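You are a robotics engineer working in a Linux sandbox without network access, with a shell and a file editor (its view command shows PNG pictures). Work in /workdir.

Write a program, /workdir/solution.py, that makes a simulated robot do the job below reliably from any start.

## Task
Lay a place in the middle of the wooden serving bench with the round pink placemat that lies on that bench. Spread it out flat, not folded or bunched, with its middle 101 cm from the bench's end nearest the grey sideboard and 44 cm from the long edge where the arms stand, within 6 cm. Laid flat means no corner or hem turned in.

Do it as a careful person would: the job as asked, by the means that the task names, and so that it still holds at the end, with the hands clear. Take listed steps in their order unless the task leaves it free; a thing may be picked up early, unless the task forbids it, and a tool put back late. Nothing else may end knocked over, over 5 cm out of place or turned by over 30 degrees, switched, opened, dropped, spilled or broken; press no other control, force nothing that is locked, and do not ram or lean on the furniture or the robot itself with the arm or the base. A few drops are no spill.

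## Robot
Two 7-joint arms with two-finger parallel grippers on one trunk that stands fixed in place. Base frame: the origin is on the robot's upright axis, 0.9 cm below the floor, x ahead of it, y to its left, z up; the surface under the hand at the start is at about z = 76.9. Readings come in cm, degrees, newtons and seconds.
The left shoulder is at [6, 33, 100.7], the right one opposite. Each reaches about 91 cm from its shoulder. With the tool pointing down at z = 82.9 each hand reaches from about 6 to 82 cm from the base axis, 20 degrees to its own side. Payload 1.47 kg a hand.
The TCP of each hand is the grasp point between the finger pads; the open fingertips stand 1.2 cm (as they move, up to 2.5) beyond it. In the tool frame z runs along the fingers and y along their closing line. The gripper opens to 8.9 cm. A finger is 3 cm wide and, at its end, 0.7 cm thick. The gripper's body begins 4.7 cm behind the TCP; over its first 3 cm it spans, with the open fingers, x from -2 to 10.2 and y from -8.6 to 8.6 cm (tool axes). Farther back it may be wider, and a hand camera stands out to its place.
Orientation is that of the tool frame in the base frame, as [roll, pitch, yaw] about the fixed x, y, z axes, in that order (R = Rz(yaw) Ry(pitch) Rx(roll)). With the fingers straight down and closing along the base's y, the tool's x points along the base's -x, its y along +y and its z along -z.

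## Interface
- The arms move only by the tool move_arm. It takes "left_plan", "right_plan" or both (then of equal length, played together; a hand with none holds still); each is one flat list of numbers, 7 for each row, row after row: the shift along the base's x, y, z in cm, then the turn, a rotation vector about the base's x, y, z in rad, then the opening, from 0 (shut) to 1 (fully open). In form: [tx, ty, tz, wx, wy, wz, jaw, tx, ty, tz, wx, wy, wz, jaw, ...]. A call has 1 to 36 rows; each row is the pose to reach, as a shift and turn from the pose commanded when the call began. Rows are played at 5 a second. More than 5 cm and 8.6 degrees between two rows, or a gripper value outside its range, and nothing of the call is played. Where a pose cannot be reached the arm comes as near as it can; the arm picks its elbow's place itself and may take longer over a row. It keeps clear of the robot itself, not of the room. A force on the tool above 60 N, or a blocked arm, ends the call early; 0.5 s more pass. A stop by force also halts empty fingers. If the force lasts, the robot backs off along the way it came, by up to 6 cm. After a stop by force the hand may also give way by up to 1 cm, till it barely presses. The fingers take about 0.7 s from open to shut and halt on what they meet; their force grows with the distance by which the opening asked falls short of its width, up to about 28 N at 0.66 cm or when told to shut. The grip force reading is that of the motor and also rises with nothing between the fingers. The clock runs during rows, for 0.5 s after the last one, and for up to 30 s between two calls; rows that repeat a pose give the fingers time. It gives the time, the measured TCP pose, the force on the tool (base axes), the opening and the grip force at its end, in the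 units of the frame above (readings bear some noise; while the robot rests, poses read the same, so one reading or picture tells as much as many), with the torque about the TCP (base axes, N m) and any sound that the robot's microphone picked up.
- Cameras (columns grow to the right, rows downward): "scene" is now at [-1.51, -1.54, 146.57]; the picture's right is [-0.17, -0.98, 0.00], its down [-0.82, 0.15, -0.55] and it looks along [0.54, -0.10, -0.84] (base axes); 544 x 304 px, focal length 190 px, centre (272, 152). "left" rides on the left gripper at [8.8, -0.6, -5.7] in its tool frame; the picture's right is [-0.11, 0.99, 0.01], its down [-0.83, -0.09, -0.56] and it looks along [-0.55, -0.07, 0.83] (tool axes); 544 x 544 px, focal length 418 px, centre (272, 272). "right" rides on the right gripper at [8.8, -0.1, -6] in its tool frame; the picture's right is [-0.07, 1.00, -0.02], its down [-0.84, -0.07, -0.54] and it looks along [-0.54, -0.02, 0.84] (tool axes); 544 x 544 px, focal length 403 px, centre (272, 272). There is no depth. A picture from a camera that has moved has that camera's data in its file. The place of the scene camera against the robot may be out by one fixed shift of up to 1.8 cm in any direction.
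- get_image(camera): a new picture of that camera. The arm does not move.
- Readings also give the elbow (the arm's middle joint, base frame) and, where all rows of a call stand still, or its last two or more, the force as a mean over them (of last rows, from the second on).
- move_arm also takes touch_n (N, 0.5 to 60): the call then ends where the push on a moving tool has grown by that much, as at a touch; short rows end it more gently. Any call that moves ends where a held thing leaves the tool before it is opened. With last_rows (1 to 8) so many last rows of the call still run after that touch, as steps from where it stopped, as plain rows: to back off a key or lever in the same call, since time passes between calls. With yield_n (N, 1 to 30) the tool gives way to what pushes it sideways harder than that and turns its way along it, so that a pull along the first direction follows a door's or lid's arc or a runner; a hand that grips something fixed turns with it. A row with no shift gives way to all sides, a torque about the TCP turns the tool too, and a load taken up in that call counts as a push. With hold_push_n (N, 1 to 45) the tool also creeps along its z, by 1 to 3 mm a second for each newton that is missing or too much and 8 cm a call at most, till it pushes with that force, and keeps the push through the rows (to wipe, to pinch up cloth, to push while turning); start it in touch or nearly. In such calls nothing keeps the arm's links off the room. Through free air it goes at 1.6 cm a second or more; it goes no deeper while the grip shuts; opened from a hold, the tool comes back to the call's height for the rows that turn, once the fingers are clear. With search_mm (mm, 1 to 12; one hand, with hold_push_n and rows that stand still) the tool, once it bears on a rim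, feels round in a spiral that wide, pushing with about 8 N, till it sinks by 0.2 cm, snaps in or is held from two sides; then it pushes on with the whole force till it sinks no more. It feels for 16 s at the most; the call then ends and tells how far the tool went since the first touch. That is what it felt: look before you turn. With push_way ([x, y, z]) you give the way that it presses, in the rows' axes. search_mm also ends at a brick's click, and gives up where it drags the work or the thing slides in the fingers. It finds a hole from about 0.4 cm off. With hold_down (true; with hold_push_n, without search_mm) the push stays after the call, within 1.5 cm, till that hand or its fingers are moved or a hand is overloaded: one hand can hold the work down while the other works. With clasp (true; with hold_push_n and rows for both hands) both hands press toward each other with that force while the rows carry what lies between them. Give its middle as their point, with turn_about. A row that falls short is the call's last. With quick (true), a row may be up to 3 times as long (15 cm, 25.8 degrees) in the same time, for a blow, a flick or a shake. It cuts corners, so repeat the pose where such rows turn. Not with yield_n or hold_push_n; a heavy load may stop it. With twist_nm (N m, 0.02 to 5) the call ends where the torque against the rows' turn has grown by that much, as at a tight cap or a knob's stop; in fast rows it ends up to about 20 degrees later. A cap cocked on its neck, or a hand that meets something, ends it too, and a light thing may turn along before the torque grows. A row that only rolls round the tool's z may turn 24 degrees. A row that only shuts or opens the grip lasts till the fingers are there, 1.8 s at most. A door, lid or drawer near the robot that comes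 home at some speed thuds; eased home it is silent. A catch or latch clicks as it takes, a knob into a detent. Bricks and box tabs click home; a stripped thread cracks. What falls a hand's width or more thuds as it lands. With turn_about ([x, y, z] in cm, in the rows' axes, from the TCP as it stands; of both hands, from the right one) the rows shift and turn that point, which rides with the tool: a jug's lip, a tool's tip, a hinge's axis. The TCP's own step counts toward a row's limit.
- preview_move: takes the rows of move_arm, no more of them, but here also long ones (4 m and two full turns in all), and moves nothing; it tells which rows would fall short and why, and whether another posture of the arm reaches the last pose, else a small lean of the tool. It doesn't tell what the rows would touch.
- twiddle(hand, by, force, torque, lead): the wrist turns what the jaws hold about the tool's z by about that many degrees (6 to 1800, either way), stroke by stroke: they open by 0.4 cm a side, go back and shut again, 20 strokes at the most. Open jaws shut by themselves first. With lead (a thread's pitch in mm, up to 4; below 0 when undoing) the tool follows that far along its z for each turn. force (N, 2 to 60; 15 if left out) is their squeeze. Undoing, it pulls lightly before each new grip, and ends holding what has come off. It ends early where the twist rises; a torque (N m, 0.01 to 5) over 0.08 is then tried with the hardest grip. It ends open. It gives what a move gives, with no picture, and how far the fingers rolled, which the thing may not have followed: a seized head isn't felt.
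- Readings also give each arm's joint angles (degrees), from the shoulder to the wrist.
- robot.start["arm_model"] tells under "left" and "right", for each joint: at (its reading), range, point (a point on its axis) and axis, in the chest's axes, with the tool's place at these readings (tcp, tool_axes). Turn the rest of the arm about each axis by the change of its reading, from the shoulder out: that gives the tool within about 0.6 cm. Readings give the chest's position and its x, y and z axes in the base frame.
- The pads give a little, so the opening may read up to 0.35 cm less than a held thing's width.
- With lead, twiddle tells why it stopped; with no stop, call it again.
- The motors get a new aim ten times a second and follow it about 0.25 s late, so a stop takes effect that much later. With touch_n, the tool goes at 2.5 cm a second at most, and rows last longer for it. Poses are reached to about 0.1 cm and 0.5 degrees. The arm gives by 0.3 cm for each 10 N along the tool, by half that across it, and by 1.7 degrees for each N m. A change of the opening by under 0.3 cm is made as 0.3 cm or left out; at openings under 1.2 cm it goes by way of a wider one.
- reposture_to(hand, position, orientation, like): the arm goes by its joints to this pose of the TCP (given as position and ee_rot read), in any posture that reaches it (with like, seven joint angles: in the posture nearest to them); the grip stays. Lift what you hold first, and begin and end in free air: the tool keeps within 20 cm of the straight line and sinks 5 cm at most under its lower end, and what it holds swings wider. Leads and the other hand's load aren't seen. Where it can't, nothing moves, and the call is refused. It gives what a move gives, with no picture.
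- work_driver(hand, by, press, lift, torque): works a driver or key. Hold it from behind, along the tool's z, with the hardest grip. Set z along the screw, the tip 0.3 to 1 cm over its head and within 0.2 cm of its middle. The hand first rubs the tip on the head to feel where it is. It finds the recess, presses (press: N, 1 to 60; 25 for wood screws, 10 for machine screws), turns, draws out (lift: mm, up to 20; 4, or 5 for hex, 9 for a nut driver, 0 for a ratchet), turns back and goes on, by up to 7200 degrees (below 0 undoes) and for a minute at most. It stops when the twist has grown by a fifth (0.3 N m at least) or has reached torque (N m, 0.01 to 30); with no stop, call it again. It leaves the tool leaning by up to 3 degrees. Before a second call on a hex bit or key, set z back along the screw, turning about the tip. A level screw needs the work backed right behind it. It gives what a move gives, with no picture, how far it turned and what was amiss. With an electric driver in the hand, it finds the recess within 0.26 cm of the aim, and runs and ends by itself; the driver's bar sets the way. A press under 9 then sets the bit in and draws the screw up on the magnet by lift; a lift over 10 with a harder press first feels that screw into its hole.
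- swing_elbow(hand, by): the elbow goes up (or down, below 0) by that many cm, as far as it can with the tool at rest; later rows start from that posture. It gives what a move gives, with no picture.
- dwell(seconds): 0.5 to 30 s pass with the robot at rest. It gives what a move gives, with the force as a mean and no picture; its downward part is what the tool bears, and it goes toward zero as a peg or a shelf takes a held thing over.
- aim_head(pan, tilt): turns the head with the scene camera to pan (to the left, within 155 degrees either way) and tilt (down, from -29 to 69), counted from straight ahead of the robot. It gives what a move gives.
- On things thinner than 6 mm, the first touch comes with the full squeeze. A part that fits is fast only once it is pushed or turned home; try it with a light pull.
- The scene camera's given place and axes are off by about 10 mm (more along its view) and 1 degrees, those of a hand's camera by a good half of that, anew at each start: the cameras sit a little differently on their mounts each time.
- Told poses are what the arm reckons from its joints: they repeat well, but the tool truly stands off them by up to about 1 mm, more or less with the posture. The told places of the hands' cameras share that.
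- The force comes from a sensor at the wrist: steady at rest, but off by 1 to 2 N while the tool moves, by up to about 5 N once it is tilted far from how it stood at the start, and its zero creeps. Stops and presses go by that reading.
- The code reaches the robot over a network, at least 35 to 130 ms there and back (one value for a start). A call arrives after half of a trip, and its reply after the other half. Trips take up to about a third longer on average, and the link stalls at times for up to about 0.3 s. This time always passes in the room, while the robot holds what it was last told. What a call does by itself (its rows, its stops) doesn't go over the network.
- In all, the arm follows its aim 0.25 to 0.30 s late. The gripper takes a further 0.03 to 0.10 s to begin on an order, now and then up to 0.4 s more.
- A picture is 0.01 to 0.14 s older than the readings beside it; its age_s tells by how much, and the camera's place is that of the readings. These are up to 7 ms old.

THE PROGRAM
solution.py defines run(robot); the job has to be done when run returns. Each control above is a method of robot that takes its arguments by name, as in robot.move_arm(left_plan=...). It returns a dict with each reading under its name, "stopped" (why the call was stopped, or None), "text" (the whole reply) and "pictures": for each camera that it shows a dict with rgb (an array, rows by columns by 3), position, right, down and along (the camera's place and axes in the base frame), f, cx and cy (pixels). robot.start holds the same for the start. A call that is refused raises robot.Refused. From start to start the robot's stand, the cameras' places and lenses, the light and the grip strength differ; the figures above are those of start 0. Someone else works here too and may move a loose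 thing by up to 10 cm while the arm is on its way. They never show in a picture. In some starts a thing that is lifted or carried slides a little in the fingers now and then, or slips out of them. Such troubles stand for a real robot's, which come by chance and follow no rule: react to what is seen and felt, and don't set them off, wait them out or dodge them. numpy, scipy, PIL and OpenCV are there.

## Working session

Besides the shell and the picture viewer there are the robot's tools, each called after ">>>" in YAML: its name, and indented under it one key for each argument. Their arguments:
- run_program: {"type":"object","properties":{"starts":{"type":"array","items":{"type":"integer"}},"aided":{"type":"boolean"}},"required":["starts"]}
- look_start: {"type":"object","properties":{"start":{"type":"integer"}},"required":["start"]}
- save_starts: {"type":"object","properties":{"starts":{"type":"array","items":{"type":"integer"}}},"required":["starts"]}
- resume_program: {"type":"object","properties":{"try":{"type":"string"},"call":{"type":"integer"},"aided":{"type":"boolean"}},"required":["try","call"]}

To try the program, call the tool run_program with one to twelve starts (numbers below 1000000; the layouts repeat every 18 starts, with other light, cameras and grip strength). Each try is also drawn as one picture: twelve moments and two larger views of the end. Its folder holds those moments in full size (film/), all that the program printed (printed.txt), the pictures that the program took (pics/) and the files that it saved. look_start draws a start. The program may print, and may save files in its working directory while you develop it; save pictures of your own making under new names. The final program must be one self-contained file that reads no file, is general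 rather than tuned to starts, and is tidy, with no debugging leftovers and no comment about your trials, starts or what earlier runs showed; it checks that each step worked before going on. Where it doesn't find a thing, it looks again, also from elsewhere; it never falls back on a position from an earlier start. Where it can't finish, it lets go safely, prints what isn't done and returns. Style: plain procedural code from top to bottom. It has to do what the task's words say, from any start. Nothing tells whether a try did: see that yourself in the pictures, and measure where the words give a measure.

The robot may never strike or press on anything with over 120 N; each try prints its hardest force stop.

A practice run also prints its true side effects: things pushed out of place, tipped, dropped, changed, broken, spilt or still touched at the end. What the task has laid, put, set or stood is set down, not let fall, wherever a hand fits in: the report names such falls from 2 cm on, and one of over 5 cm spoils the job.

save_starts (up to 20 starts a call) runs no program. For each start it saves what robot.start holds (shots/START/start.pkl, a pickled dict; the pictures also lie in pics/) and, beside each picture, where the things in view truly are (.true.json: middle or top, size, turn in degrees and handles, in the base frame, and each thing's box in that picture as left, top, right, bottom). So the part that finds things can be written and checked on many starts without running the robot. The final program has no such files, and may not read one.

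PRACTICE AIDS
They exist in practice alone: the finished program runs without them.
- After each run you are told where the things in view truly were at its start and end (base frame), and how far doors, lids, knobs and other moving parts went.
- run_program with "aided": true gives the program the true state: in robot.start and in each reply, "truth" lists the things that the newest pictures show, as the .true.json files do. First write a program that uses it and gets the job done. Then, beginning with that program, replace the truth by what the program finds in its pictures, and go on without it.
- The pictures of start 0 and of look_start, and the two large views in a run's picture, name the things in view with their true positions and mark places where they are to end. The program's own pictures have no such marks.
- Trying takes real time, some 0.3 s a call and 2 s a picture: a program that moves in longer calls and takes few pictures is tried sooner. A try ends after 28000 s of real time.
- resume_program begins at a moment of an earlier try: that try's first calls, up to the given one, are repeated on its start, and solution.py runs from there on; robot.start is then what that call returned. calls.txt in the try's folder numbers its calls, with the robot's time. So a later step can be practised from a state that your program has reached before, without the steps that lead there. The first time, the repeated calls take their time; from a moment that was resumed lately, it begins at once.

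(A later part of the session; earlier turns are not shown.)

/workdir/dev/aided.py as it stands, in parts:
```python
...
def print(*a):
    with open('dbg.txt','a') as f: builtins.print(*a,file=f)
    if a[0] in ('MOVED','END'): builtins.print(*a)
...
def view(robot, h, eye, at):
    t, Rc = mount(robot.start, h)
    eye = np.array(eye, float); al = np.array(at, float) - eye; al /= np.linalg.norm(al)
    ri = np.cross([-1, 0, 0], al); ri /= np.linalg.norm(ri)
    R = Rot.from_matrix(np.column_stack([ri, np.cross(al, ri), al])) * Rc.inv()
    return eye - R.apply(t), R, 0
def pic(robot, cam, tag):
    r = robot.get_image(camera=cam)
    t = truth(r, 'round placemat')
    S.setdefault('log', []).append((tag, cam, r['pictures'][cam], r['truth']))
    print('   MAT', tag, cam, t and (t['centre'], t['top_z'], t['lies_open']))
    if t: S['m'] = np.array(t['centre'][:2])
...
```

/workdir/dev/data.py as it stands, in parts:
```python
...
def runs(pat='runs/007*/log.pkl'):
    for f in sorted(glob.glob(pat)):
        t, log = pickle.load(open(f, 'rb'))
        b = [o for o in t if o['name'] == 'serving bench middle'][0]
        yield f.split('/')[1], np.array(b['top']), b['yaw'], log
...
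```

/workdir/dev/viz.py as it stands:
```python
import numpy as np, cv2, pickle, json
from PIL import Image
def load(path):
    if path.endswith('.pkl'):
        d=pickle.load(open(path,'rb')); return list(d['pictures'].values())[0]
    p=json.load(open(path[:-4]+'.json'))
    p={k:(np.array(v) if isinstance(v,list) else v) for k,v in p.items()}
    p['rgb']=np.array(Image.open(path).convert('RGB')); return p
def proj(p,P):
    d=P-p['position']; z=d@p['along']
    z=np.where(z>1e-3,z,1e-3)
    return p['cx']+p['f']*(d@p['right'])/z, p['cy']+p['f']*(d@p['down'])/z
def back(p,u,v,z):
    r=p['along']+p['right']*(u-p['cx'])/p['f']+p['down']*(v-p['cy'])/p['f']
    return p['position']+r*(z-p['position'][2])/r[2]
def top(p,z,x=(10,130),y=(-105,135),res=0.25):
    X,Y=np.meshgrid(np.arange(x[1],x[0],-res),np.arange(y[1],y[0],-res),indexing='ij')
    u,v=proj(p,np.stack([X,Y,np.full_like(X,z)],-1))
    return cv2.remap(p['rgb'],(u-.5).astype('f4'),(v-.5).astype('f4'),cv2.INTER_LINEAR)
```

View /workdir/pics/m.png

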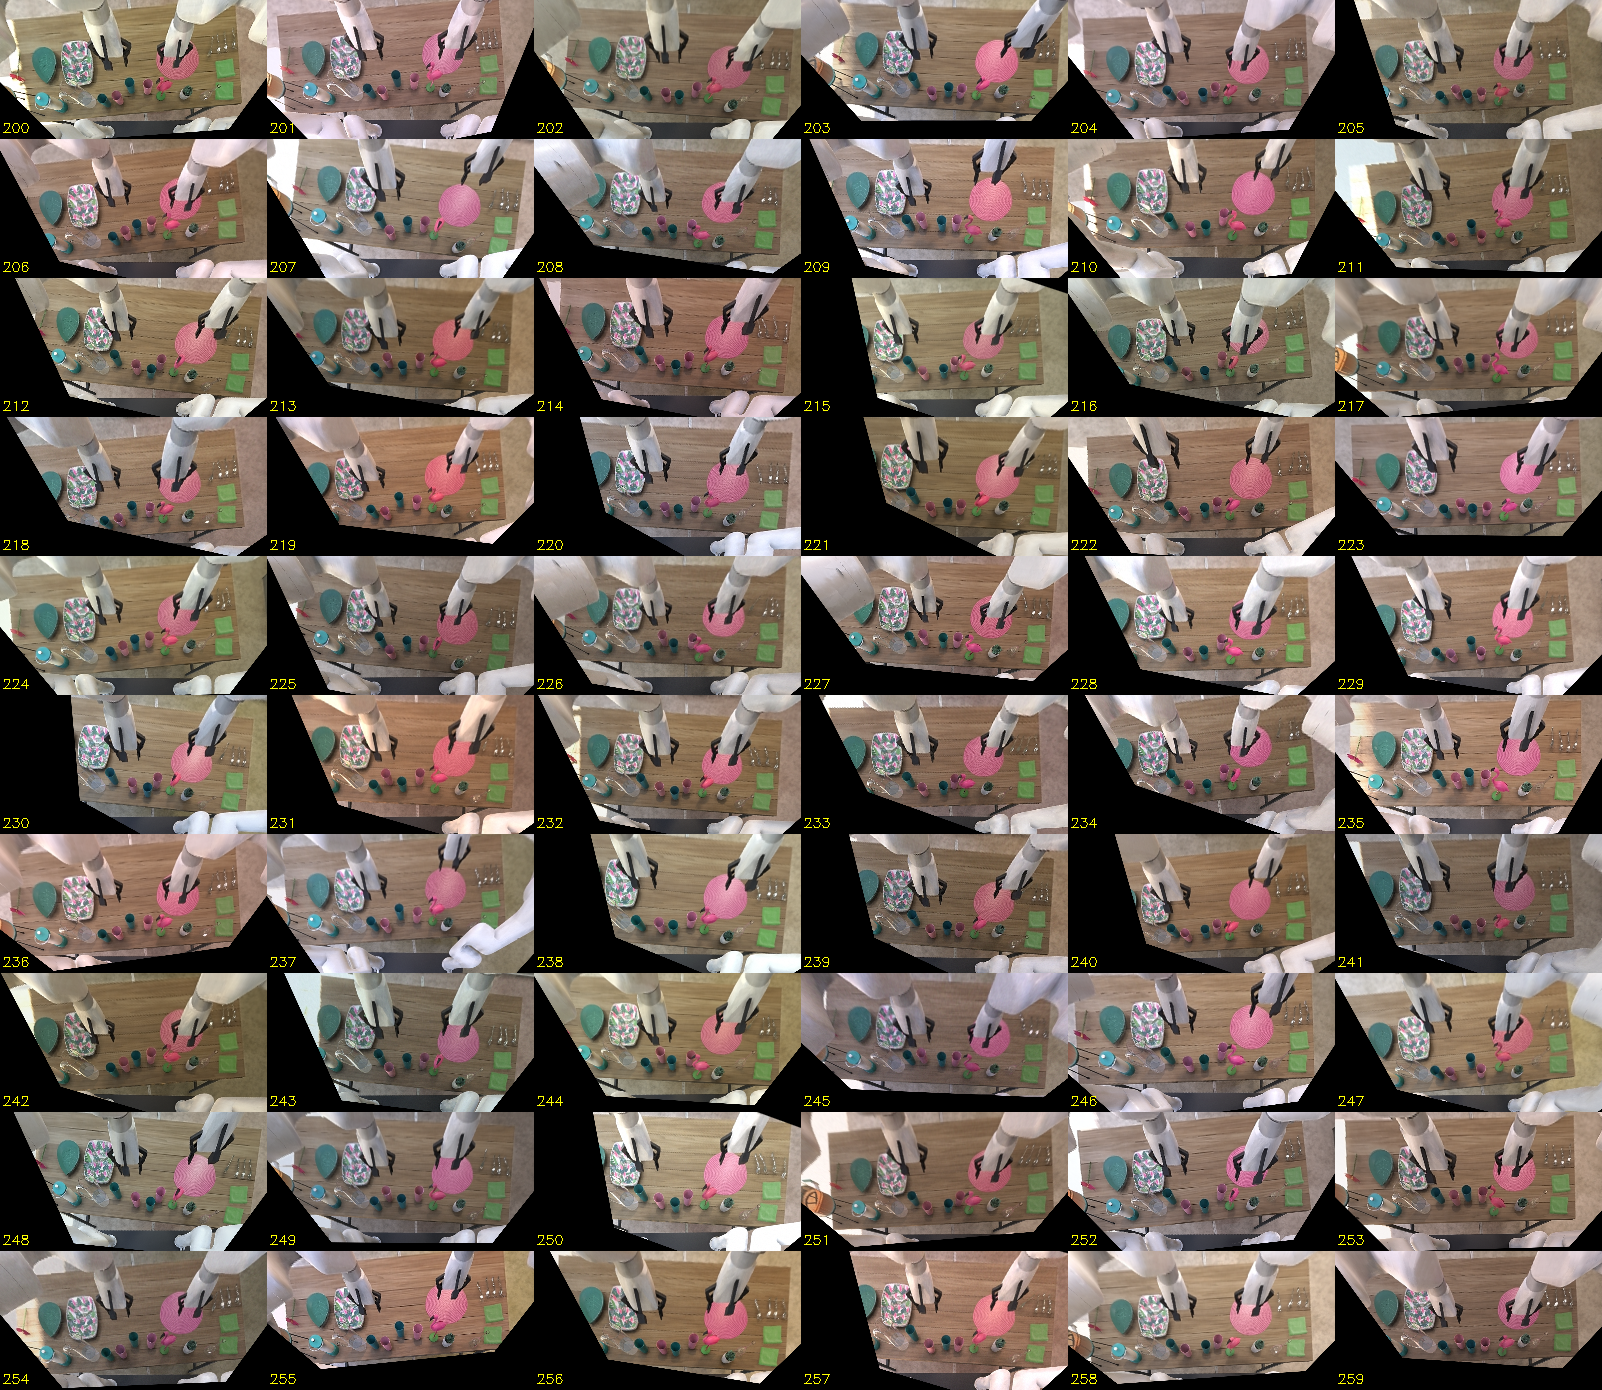

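```bash
cd /workdir; cat > dev/perc.py <<'EOF'
import cv2
import numpy as np
from scipy import ndimage
from scipy.signal import find_peaks

CELL = 0.25
GRID = np.stack(np.meshgrid(np.arange(15, 120, CELL), np.arange(-110, 80, CELL), indexing="ij"), -1)


def colours(pic, xy, z):
    """Log brightness, redness and blueness of the points xy at height z, and which are in view."""
    ray = np.dstack([xy, np.full(xy.shape[:2], z)]) - pic["position"]
    depth = np.maximum(ray @ pic["along"], 1e-3)
    u = (pic["cx"] - 0.5 + pic["f"] * (ray @ pic["right"]) / depth).astype(np.float32)
    v = (pic["cy"] - 0.5 + pic["f"] * (ray @ pic["down"]) / depth).astype(np.float32)
    rows, cols = pic["rgb"].shape[:2]
    seen = (u > 1) & (u < cols - 2) & (v > 1) & (v < rows - 2)
    logs = np.log(pic["rgb"].astype(np.float32) + 8)
    r, g, b = cv2.split(cv2.remap(logs, u, v, cv2.INTER_LINEAR, borderMode=cv2.BORDER_REPLICATE))
    return np.dstack([(r + g + b) / 3, r - g, b - g]), seen


def tints(pic, z):
    """Redness and blueness over GRID against the commonest tint in view, which is the wood's."""
    col, seen = colours(pic, GRID, z)
    tint = cv2.GaussianBlur(col, (0, 0), 1.2)[..., 1:]
    edges = np.arange(-1.2, 1.2, 0.02)
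    counts = np.histogram2d(*tint[seen].T, bins=[edges, edges])[0]
    peak = np.unravel_index(ndimage.gaussian_filter(counts, 2).argmax(), counts.shape)
    tint = tint - (edges[list(peak)] + 0.01)
    return tint[..., 0], tint[..., 1], seen
EOF
cat > dev/t2.py <<'EOF'
import sys; sys.path.insert(0,'dev')
from viz import *; from data import *; from perc import *
np.set_printoptions(precision=2,suppress=True,linewidth=200)
ims=[]
for name,g,yaw,log in runs():
    for tag,cam,p,tr in log:
        if tag!='s0after': continue
        m=mat(tr); a,b,seen=tints(p,g[2]); d=np.linalg.norm(GRID-m,axis=-1)
        M=(d<17)&seen&(GRID[...,0]>m[0]-12); W=(d>20)&seen&(abs(GRID[...,0]-m[0]-8)<22)&(GRID[...,1]<g[1]+18)&(GRID[...,1]>g[1]-65)
        pc=lambda v:np.percentile(v,[0.5,10,50,99.5])
        print(name[-3:],cam[0],'mat a+b',pc((a+b)[M]),'b',pc(b[M]),'| wood a',pc(a[W])[[0,3]],'b',pc(b[W])[[0,3]],'a+b',pc((a+b)[W])[[0,3]])
EOF
python3 dev/t2.py
```

```text
101 l mat a+b [0.09 0.33 0.55 0.68] b [0.23 0.31 0.37 0.4 ] | wood a [-0.05  0.03] b [-0.05  0.06] a+b [-0.03  0.04]
101 r mat a+b [0.14 0.3  0.55 0.64] b [0.23 0.27 0.36 0.4 ] | wood a [-0.03  0.04] b [-0.09  0.05] a+b [-0.05  0.04]
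102 l mat a+b [0.19 0.41 0.59 0.69] b [0.27 0.33 0.38 0.41] | wood a [-0.05  0.02] b [-0.04  0.08] a+b [-0.02  0.05]
102 r mat a+b [0.1  0.18 0.47 0.57] b [0.22 0.24 0.33 0.37] | wood a [-0.02  0.03] b [-0.09  0.06] a+b [-0.06  0.04]
103 l mat a+b [0.24 0.47 0.61 0.72] b [0.26 0.32 0.35 0.38] | wood a [-0.03  0.03] b [-0.04  0.06] a+b [-0.02  0.05]
103 r mat a+b [0.12 0.22 0.59 0.73] b [0.24 0.26 0.38 0.43] | wood a [-0.02  0.03] b [-0.05  0.05] a+b [-0.03  0.04]
104 l mat a+b [0.11 0.15 0.5  0.67] b [0.22 0.23 0.36 0.41] | wood a [-0.05  0.02] b [-0.06  0.05] a+b [-0.04  0.02]
104 r mat a+b [0.06 0.33 0.55 0.67] b [0.2  0.3  0.4  0.43] | wood a [-0.02  0.06] b [-0.06  0.05] a+b [-0.04  0.05]
105 l mat a+b [0.18 0.43 0.7  0.81] b [0.24 0.36 0.44 0.47] | wood a [-0.04  0.02] b [-0.04  0.08] a+b [-0.03  0.05]
105 r mat a+b [0.3  0.5  0.68 0.75] b [0.26 0.32 0.41 0.44] | wood a [-0.03  0.03] b [-0.06  0.04] a+b [-0.04  0.02]
106 l mat a+b [0.07 0.22 0.48 0.59] b [0.19 0.24 0.32 0.35] | wood a [-0.04  0.02] b [-0.04  0.06] a+b [-0.02  0.03]
106 r mat a+b [0.07 0.25 0.51 0.62] b [0.18 0.24 0.35 0.39] | wood a [-0.02  0.05] b [-0.07  0.04] a+b [-0.03  0.04]
107 l mat a+b [0.2  0.43 0.61 0.71] b [0.26 0.31 0.36 0.39] | wood a [-0.05  0.06] b [-0.12  0.08] a+b [-0.06  0.05]
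107 r mat a+b [0.07 0.21 0.47 0.57] b [0.19 0.22 0.32 0.37] | wood a [-0.03  0.06] b [-0.09  0.06] a+b [-0.04  0.03]
108 l mat a+b [0.08 0.29 0.46 0.57] b [0.22 0.27 0.31 0.34] | wood a [-0.05  0.02] b [-0.04  0.06] a+b [-0.03  0.04]
108 r mat a+b [0.05 0.14 0.47 0.62] b [0.22 0.24 0.35 0.4 ] | wood a [-0.04  0.04] b [-0.08  0.06] a+b [-0.05  0.04]
109 l mat a+b [0.24 0.48 0.62 0.74] b [0.29 0.36 0.39 0.42] | wood a [-0.03  0.04] b [-0.06  0.07] a+b [-0.03  0.07]
109 r mat a+b [0.24 0.39 0.64 0.74] b [0.26 0.3  0.4  0.44] | wood a [-0.03  0.05] b [-0.1   0.04] a+b [-0.06  0.04]
t11 l mat a+b [0.13 0.44 0.65 0.78] b [0.21 0.33 0.4  0.43] | wood a [-0.04  0.04] b [-0.05  0.06] a+b [-0.03  0.04]
t11 r mat a+b [-0.01  0.23  0.46  0.59] b [0.15 0.25 0.36 0.4 ] | wood a [-0.04  0.05] b [-0.07  0.04] a+b [-0.04  0.01]
110 l mat a+b [0.26 0.43 0.57 0.67] b [0.32 0.35 0.39 0.41] | wood a [-0.03  0.02] b [-0.03  0.06] a+b [-0.01  0.04]
110 r mat a+b [0.16 0.27 0.61 0.74] b [0.25 0.27 0.37 0.42] | wood a [-0.02  0.03] b [-0.04  0.05] a+b [-0.01  0.04]
t13 l mat a+b [0.4  0.59 0.7  0.81] b [0.36 0.41 0.44 0.48] | wood a [-0.02  0.03] b [-0.05  0.06] a+b [-0.02  0.05]
t13 r mat a+b [0.25 0.35 0.61 0.71] b [0.29 0.31 0.41 0.46] | wood a [-0.03  0.1 ] b [-0.05  0.18] a+b [-0.04  0.27]
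```

```bash
cd /workdir; cat >> dev/perc.py <<'EOF'


def find_mat(pic, z):
    """The pink disc in a picture: its middle, its radius and the rim's distance every 5 degrees."""
    red, blue, seen = tints(pic, z)
    pink = seen & (red + blue > 0.22) & (blue > 0.15)
    pale = seen & (red + blue > -0.08) & (blue > 0.15)  # pink, or pink washed out by glare
    bare = seen & (blue <= 0.15)
    outline = pale & ndimage.binary_dilation(bare)
    inward = np.dstack(np.gradient(ndimage.gaussian_filter(pale.astype(np.float32), 4)))[outline]
    inward /= np.linalg.norm(inward, axis=1, keepdims=True) + 1e-9
    points = GRID[outline]
    coarse = GRID[::4, ::4]
    pink_around = ndimage.uniform_filter(pink[::4, ::4].astype(float), 25)
    best, middle, radius = 0, None, None
    for r in range(13, 26):
        cells = np.round(points + r * inward - coarse[0, 0])
        votes = np.histogram2d(*cells.T, bins=[np.arange(n + 1) for n in pink_around.shape])[0]
        votes = ndimage.gaussian_filter(votes, 1.5) * np.minimum(pink_around, 0.4)
        if votes.max() > best:
            best, middle, radius = votes.max(), coarse.reshape(-1, 2)[votes.argmax()], r
    if middle is None:
        return None
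    for band in (2.5, 1.8, 1.4, 1.4):
        offset = points - middle
        distance = np.linalg.norm(offset, axis=1)
        on_rim = (abs(distance - radius) < band) & ((offset * inward).sum(1) < -0.9 * distance)
        if on_rim.sum() < 100:
            return None
        x, y = points[on_rim].T
        fit = np.linalg.lstsq(np.c_[2 * x, 2 * y, np.ones_like(x)], x * x + y * y, rcond=None)[0]
        middle, radius = fit[:2], np.sqrt(fit[2] + fit[:2] @ fit[:2])
    offset = points[on_rim] - middle
    sector = (np.degrees(np.arctan2(offset[:, 1], offset[:, 0])) // 5).astype(int) % 72
    count = np.bincount(sector, minlength=72)
    rim = np.bincount(sector, np.linalg.norm(offset, axis=1), 72) / np.where(count > 1, count, np.nan)
    inside = np.linalg.norm(GRID - middle, axis=-1) < radius - 1.5
    if np.isfinite(rim).mean() < 0.45 or pink[inside].mean() < 0.3:
        return None
    return {"middle": middle, "radius": radius, "rim": rim, "eye": pic["position"], 'pink': pink[inside].mean(), 'bare': bare[inside].sum()*CELL**2}
EOF
cat > dev/t3.py <<'EOF'
import sys,time; sys.path.insert(0,'dev')
from viz import *; from data import *; from perc import *
np.set_printoptions(precision=2,suppress=True,linewidth=200)
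R={}
t0=time.time();n=0
for name,g,yaw,log in runs():
    for tag,cam,p,tr in log:
        m=mat(tr); f=find_mat(p,g[2]+.15); n+=1
        k=(tag if 'drag' not in tag else tag[:-1])+cam[0]
        if f is None: R.setdefault(k,[]).append([np.nan]*9); continue
        if m is None: m=mat([o for l in log for o in l[3]])
        e=f['middle']-m
        R.setdefault(k,[]).append([*e,np.linalg.norm(e),f['radius'],np.isfinite(f['rim']).mean(),np.nanmin(f['rim'])-f['radius'],np.nanmax(f['rim'])-f['radius'],f['pink'],f['bare']])
print((time.time()-t0)/n)
for k,v in R.items():
    v=np.array(v); ok=np.isfinite(v[:,0]); print(k,ok.sum(),len(v))
    if ok.any(): print('   min',v[ok].min(0),' max',v[ok].max(0))
EOF
python3 dev/t3.py
```

```text
0.04276296658949418
v0l 0 12
v0r 0 12
v1l 7 12
   min [-1.31 -0.74  0.43 18.01  0.46 -0.46  0.28  0.41  0.  ]  max [ 1.19  0.78  1.34 18.72  0.6  -0.28  0.35  0.68  0.  ]
v1r 1 12
   min [-0.01 -0.55  0.55 19.21  0.46 -0.28  0.36  0.46  0.  ]  max [-0.01 -0.55  0.55 19.21  0.46 -0.28  0.36  0.46  0.  ]
v2l 12 12
   min [-1.23 -0.92  0.36 18.16  0.9  -0.47  0.34  0.8   0.  ]  max [ 1.3   0.65  1.41 18.75  1.   -0.37  0.46  1.    0.  ]
v2r 12 12
   min [-0.6  -1.52  0.1  18.4   0.94 -0.51  0.32  0.8   0.  ]  max [ 0.68  0.82  1.54 18.89  1.   -0.34  0.48  1.    0.  ]
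s0hoverl 12 12
   min [-1.28 -0.98  0.41 18.15  0.92 -0.49  0.31  0.87  0.  ]  max [ 1.38  0.7   1.55 18.72  1.   -0.33  0.52  1.    0.  ]
s0touchl 12 12
   min [-1.28 -0.98  0.39 18.2   0.82 -0.98  0.29  0.84  0.  ]  max [ 1.42  0.6   1.57 18.7   0.92 -0.34  1.34  0.88  2.56]
s0dragl 25 25
   min [-1.16 -0.98  0.33 18.15  0.74 -0.83  0.27  0.76  0.  ]  max [ 1.36  0.78  1.44 18.75  0.92 -0.28  0.5   0.85  1.75]
s0afterl 12 12
   min [-1.   -0.76  0.27 18.15  0.88 -0.5   0.31  0.89  0.  ]  max [ 1.2   0.5   1.24 18.71  1.   -0.36  0.45  1.    0.  ]
s0afterr 12 12
   min [-0.63 -1.3   0.25 18.32  0.93 -0.96  0.33  0.84  0.  ]  max [ 0.98  0.9   1.33 18.98  1.   -0.4   0.48  1.   12.81]
s1hoverr 12 12
   min [-0.76 -1.34  0.2  18.17  0.93 -1.33  0.3   0.84  0.  ]  max [ 0.75  0.79  1.34 18.85  1.   -0.36  0.48  1.   19.88]
s1touchr 12 12
   min [-0.75 -1.33  0.18 18.17  0.81 -1.29  0.36  0.86 12.5 ]  max [ 0.67  0.9   1.34 18.86  0.94 -0.42  0.72  0.98 78.62]
s1dragr 27 27
   min [-0.87 -1.42  0.22 18.27  0.85 -0.72  0.34  0.96  0.  ]  max [ 1.    1.59  1.88 19.13  0.96 -0.37  0.96  1.   24.56]
s1afterl 12 12
   min [-1.03 -0.76  0.29 18.26  0.86 -0.5   0.34  0.84  0.  ]  max [ 1.17  0.59  1.25 18.8   1.   -0.36  0.43  0.97  0.  ]
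s1afterr 12 12
   min [-0.64 -1.3   0.22 18.31  0.93 -0.6   0.33  0.94  0.  ]  max [ 0.48  1.09  1.3  18.94  1.   -0.38  0.49  1.   13.94]
```

```bash
cd /workdir; sed -i 's/np.arange(15, 120, CELL), np.arange(-110, 80, CELL)/np.arange(0, 120, CELL), np.arange(-135, 75, CELL)/' dev/perc.py; cat >> dev/perc.py <<'EOF'


def turned(xy, angle):
    c, s = np.cos(angle), np.sin(angle)
    return xy @ np.array([[c, s], [-s, c]])


def seam_strength(col, seen):
    """How much each point looks like part of a thin dark line that runs along the grid's rows."""
    light = cv2.blur(col[..., 0], (5, 1))
    dark = cv2.morphologyEx(light, cv2.MORPH_BLACKHAT, np.ones((5, 1), np.uint8))
    return np.clip(dark / 0.2, 0, 1) * ndimage.binary_erosion(seen, iterations=3)


def bench_angle(pic, z):
    """The angle from the base's y axis to the seams between the bench's planks."""
    seam = seam_strength(*colours(pic, GRID, z))
    points = GRID[seam > 0.4]
    angles = np.radians(np.arange(-25, 25, 0.1))
    sharpness = []
    for angle in angles:
        counts = np.histogram(turned(points, -angle)[:, 0], 2400, (-60, 180))[0].astype(float)
        sharpness.append(np.square(ndimage.gaussian_filter1d(counts, 2, order=1)).sum())
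    return angles[np.argmax(sharpness)]


def colour_steps(col, seen):
    """For each row, the change of colour across it that holds along most of its length."""
    smooth = cv2.blur(col, (13, 3)) * [1, 3, 3]
    step = np.linalg.norm(np.roll(smooth, 3, 0) - np.roll(smooth, -3, 0), axis=-1)
    valid = ndimage.minimum_filter(seen, (9, 13))
    return np.array([np.percentile(s[v], 35) if v.sum() * CELL > 20 else 0 for s, v in zip(step, valid)])
EOF
cat > dev/t4.py <<'EOF'
import sys,time; sys.path.insert(0,'dev')
from viz import *; from data import *; from perc import *
np.set_printoptions(precision=2,suppress=True,linewidth=200)
for name,g,yaw,log in runs():
    P={l[0]+l[1][0]:l[2] for l in log}; z=g[2]
    print(name,yaw-90,np.degrees([bench_angle(P[k],z) for k in ['v0l','v1l','v2l','v0r','v1r','v2r']]))
    for k in ['v0l','v1r']:
        a=bench_angle(P[k],z); col,seen=colours(P[k],turned(GRID,a),z); gg=turned(g[:2],-a)
        if k=='v0l':
            st=colour_steps(col,seen); ax=GRID[:,0,0]-gg[0]+44
            sm=seam_strength(col,seen).sum(1)/np.maximum(seen.sum(1),80)
            pk=find_peaks(sm,height=.12,distance=12)[0]; print('    seams',[(round(float(ax[i]),1),round(float(sm[i]),2)) for i in pk])
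        else:
            seen&=(GRID[...,0]>gg[0]-44)
            st=colour_steps(col.transpose(1,0,2).copy(),seen.T); ax=GRID[0,:,1]-gg[1]+101
        pk=find_peaks(st,height=.03,distance=8)[0]; pk=sorted(pk[np.argsort(-st[pk])[:6]]); print('   ',k,[(round(float(ax[i]),1),round(float(st[i]),2)) for i in pk])
EOF
python3 dev/t4.py
```

```text
007_start101 -2.0 [-2.2 -2.1 -2.  -2.8 -2.9 -2.8]
    seams [(6.7, 0.12), (15.2, 0.52), (20.2, 0.12), (26.0, 0.14), (30.2, 0.89), (34.2, 0.14), (40.2, 0.14)]
    v0l [(-25.0, 0.99), (-7.5, 0.17), (0.5, 0.57), (16.2, 0.28), (22.2, 0.21), (29.7, 0.32)]
    v1r [(-0.1, 0.48), (5.6, 0.11), (10.1, 0.04), (21.4, 0.05), (45.6, 0.08), (47.6, 0.09)]
007_start102 2.0 [1.5 1.5 1.6 2.5 2.3 2.5]
    seams [(5.9, 0.12), (14.4, 0.46), (24.9, 0.17), (29.4, 0.89), (33.1, 0.12), (39.1, 0.16)]
    v0l [(-25.4, 0.91), (-7.1, 0.2), (-0.1, 0.54), (11.9, 0.15), (15.1, 0.21), (28.6, 0.26)]
    v1r [(-0.2, 0.54), (5.3, 0.2), (9.3, 0.06), (21.6, 0.12), (39.1, 0.09), (43.3, 0.07)]
007_start103 5.0 [5.2 5.1 5.1 5.3 5.2 5.1]
    seams [(-0.1, 0.18), (6.4, 0.15), (10.2, 0.13), (14.9, 0.65), (18.7, 0.17), (25.7, 0.16), (29.9, 0.85), (33.2, 0.13), (39.9, 0.17), (44.9, 0.77)]
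    v0l [(0.4, 0.54), (5.9, 0.11), (11.7, 0.14), (15.7, 0.29), (29.4, 0.3), (45.9, 0.31)]
    v1r [(0.1, 0.46), (5.4, 0.09), (7.6, 0.09), (10.4, 0.05), (21.6, 0.05), (37.1, 0.04)]
007_start104 -6.0 [-6.3 -6.5 -6.6 -6.6 -6.4 -6.5]
    seams [(-0.8, 0.14), (2.2, 0.14), (5.4, 0.15), (9.7, 0.13), (14.2, 0.62), (19.2, 0.16), (24.4, 0.14), (28.9, 0.79), (32.9, 0.17), (38.7, 0.16), (43.4, 0.88)]
    v0l [(-0.3, 0.41), (11.7, 0.14), (14.7, 0.3), (17.7, 0.13), (28.2, 0.35), (42.7, 0.32)]
    v1r [(-1.8, 0.35), (4.9, 0.09), (43.4, 0.06), (45.4, 0.05), (47.4, 0.07), (49.7, 0.1)]
007_start105 -3.0 [-3.4 -3.4 -3.2 -3.5 -3.4 -3.4]
    seams [(6.7, 0.15), (15.2, 0.61), (20.0, 0.12), (25.7, 0.15), (30.0, 0.86), (40.0, 0.2)]
    v0l [(-27.3, 0.93), (-10.0, 0.13), (0.5, 0.55), (15.7, 0.33), (18.5, 0.1), (29.5, 0.35)]
    v1r [(0.0, 0.49), (5.8, 0.11), (11.0, 0.07), (16.0, 0.06), (43.0, 0.07), (45.0, 0.08)]
007_start106 -4.0 [-3.7 -3.7 -3.7 -3.2 -3.2 -3.4]
    seams [(0.2, 0.14), (6.2, 0.12), (15.0, 0.58), (26.7, 0.14), (30.0, 0.85), (33.2, 0.14), (40.0, 0.22)]
    v0l [(-25.0, 0.85), (-8.3, 0.11), (0.2, 0.49), (12.5, 0.13), (15.7, 0.31), (29.5, 0.38)]
    v1r [(0.3, 0.44), (5.8, 0.04), (20.8, 0.09), (41.3, 0.04), (45.6, 0.08), (47.8, 0.12)]
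007_start107 3.0 [2.4 2.3 2.5 3.1 3.  3. ]
    seams [(-0.9, 0.26), (2.1, 0.13), (5.3, 0.21), (9.8, 0.14), (13.8, 0.56), (19.8, 0.14), (24.6, 0.16), (28.8, 0.89), (32.6, 0.15), (35.8, 0.13), (38.8, 0.19)]
    v0l [(-25.4, 0.89), (-7.9, 0.24), (-0.7, 0.69), (8.3, 0.12), (14.6, 0.26), (28.3, 0.5)]
    v1r [(-43.6, 1.13), (0.7, 0.74), (5.9, 0.15), (19.4, 0.05), (21.9, 0.15), (42.4, 0.05)]
007_start108 6.0 [5.  5.  5.  5.7 5.7 5.5]
    seams [(-0.9, 0.15), (5.6, 0.18), (14.1, 0.82), (18.1, 0.13), (24.6, 0.14), (28.9, 0.85), (38.9, 0.14)]
    v0l [(-28.1, 0.98), (-0.4, 0.52), (5.1, 0.1), (10.4, 0.14), (14.6, 0.23), (28.4, 0.3)]
    v1r [(-0.2, 0.6), (5.5, 0.22), (8.3, 0.05), (10.3, 0.04), (21.0, 0.09), (36.3, 0.04)]
007_start109 1.0 [0.9 0.9 1.1 1.1 1.1 1.1]
    seams [(1.2, 0.2), (8.7, 0.12), (11.7, 0.14), (15.9, 0.8), (19.7, 0.15), (26.7, 0.19), (31.2, 0.87), (35.2, 0.13), (38.2, 0.14), (41.2, 0.13)]
    v0l [(-27.1, 0.88), (-7.3, 0.43), (1.2, 0.57), (16.4, 0.29), (19.7, 0.17), (30.4, 0.38)]
    v1r [(-47.3, 0.21), (0.7, 0.57), (7.0, 0.11), (21.0, 0.07), (38.5, 0.05), (40.5, 0.07)]
007_start11 -3.0 [-2.6 -2.6 -2.6 -2.7 -2.4 -2.7]
    seams [(6.3, 0.16), (14.8, 0.52), (18.5, 0.13), (25.5, 0.17), (30.0, 0.84), (33.3, 0.15), (40.3, 0.19), (45.3, 0.76)]
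    v0l [(0.0, 0.55), (15.5, 0.21), (17.5, 0.18), (20.0, 0.12), (29.5, 0.37), (44.5, 0.3)]
    v1r [(0.5, 0.6), (6.2, 0.1), (12.5, 0.07), (16.2, 0.07), (21.7, 0.09), (46.5, 0.13)]
007_start110 4.0 [5.3 5.3 4.9 4.2 4.3 4.2]
    seams [(14.5, 0.65), (25.2, 0.15), (29.5, 0.82), (39.5, 0.13), (44.5, 0.74)]
    v0l [(-0.3, 0.62), (5.2, 0.09), (11.0, 0.14), (15.2, 0.29), (29.0, 0.24), (43.7, 0.23)]
    v1r [(0.1, 0.7), (5.9, 0.12), (8.9, 0.04), (21.6, 0.06), (36.9, 0.03)]
007_start13 5.0 [5.  5.  4.8 4.9 5.2 5. ]
    seams [(-0.3, 0.18), (15.0, 0.78), (20.7, 0.15), (25.5, 0.17), (29.7, 0.96), (33.0, 0.12), (39.7, 0.17)]
    v0l [(-0.0, 0.55), (5.7, 0.1), (8.7, 0.08), (11.2, 0.15), (15.5, 0.3), (29.2, 0.28)]
    v1r [(0.9, 0.43), (6.4, 0.12), (8.6, 0.09), (15.9, 0.04), (20.1, 0.04), (22.4, 0.06)]
```

```bash
cd /workdir; cat > dev/t5.py <<'EOF'
import sys,re,json; sys.path.insert(0,'dev')
from viz import *; from data import *; from perc import *
from scipy.spatial.transform import Rotation as Rot
np.set_printoptions(precision=2,suppress=True,linewidth=200)
AM=pickle.load(open('shots/0/start.pkl','rb'))['arm_model']
def chain(h,q):
    m=AM[h]; P=np.array(m['point']+[m['tcp']]); A=np.array(m['axis'])
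    for i in range(7):
        R=Rot.from_rotvec(np.radians(q[i]-m['at'][i])*A[i]); P[i+1:]=P[i]+R.apply(P[i+1:]-P[i])
        if i<6: A[i+1:]=R.apply(A[i+1:])
    P=P+[0,0,100.7]; ax=A[4]*np.sign(A[4]@(P[3]-P[4]))
    return [(P[0],P[3]),(P[3],P[4]+22*ax),(P[4]+22*ax,P[4]),(P[4],P[6]),(P[6],P[7])]
def gap(h,q,o):
    a=np.radians(o['yaw']); best=99
    for p0,p1 in chain(h,q):
        d=np.linspace(p0,p1,20)-o['centre']; d[:,:2]=turned(d[:,:2],-a)
        best=min(best,np.linalg.norm(np.maximum(abs(d)-np.array(o['size'])/2,0),axis=1).min())
    return best
if __name__=='__main__':
  for name,g,yaw,log in runs('runs/00[67]*/log.pkl'):
    P={l[0]+l[1][0]:l[2] for l in log}; z=g[2]
    f=[find_mat(P[k],76) for k in ('v2l','v2r')]
    sl=[(x['middle']-x['eye'][:2])/(76-x['eye'][2]) for x in f]; ds=sl[0]-sl[1]
    zs=76+(f[1]['middle']-f[0]['middle'])@ds/(ds@ds)
    o=[]
    for k in ['v0l','v1r']:
        a=bench_angle(P[k],z); col,seen=colours(P[k],turned(GRID,a),z); gg=turned(g[:2],-a); col[...,0]=0
        if k=='v0l': st=colour_steps(col,seen); ax=GRID[:,0,0]-gg[0]+44
        else: seen&=(GRID[...,0]>gg[0]-44); st=colour_steps(col.transpose(1,0,2).copy(),seen.T); ax=GRID[0,:,1]-gg[1]+101
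        o+=[st[abs(ax)<2.5].max(),st[ax>3].max()]
    t=pickle.load(open(f'runs/{name}/log.pkl','rb'))[0]
    txt=open(f'runs/{name}/'+('dbg.txt' if '007' in name else 'printed.txt')).read()
    G={}
    for h,q in re.findall(r't \S+ (left|right) aim.*? q (\[.*?\])',txt):
        for ob in t:
            if 'foot_top_z' in ob: G[ob['name']]=min(G.get(ob['name'],99),gap(h,json.loads(q),ob))
    print(name,'dz %.1f'%(zs-z),np.array(o),'axis-to-box',{k[:8]:round(float(v),1) for k,v in G.items() if v<19})
EOF
python3 dev/t5.py
```

```text
006_start0 dz 2.1 [0.38 0.16 0.36 0.11] axis-to-box {'flamingo': 7.0, 'plastic ': 15.1, 'water ju': 15.6}
006_start14 dz 0.1 [0.45 0.5  0.44 0.14] axis-to-box {'plastic ': 16.5, 'flamingo': 8.7, 'water ju': 13.5}
006_start3 dz 2.5 [0.44 0.13 0.3  0.13] axis-to-box {'flamingo': 6.0, 'plastic ': 15.7, 'water ju': 15.1}
007_start101 dz 0.5 [0.37 0.25 0.41 0.07] axis-to-box {'flamingo': 11.7, 'plastic ': 16.7, 'water ju': 15.0}
007_start102 dz -0.6 [0.35 0.11 0.43 0.18] axis-to-box {'flamingo': 11.8, 'plastic ': 18.0, 'water ju': 15.2}
007_start103 dz 1.0 [0.3  0.16 0.32 0.09] axis-to-box {'flamingo': 11.3, 'plastic ': 17.1, 'water ju': 16.6}
007_start104 dz -0.9 [0.32 0.17 0.27 0.09] axis-to-box {'flamingo': 9.0, 'plastic ': 16.8, 'water ju': 14.9}
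007_start105 dz -0.2 [0.5  0.18 0.47 0.08] axis-to-box {'flamingo': 9.0, 'plastic ': 15.8, 'water ju': 15.9}
007_start106 dz 0.9 [0.36 0.17 0.41 0.12] axis-to-box {'flamingo': 10.4, 'plastic ': 17.7, 'water ju': 15.3}
007_start107 dz 1.5 [0.47 0.31 0.58 0.11] axis-to-box {'flamingo': 12.4, 'plastic ': 15.9, 'water ju': 14.8}
007_start108 dz -0.1 [0.37 0.15 0.51 0.19] axis-to-box {'flamingo': 7.1, 'plastic ': 15.2, 'water ju': 15.5}
007_start109 dz 0.8 [0.48 0.18 0.46 0.06] axis-to-box {'flamingo': 12.1, 'plastic ': 15.8, 'water ju': 16.1}
007_start11 dz -0.3 [0.41 0.17 0.51 0.13] axis-to-box {'plastic ': 16.5, 'flamingo': 11.6, 'water ju': 15.1}
007_start110 dz -0.6 [0.48 0.1  0.57 0.06] axis-to-box {'flamingo': 12.0, 'plastic ': 15.8, 'water ju': 15.5}
007_start13 dz 1.1 [0.42 0.11 0.4  0.09] axis-to-box {'flamingo': 11.3, 'plastic ': 17.5, 'water ju': 15.6}
```

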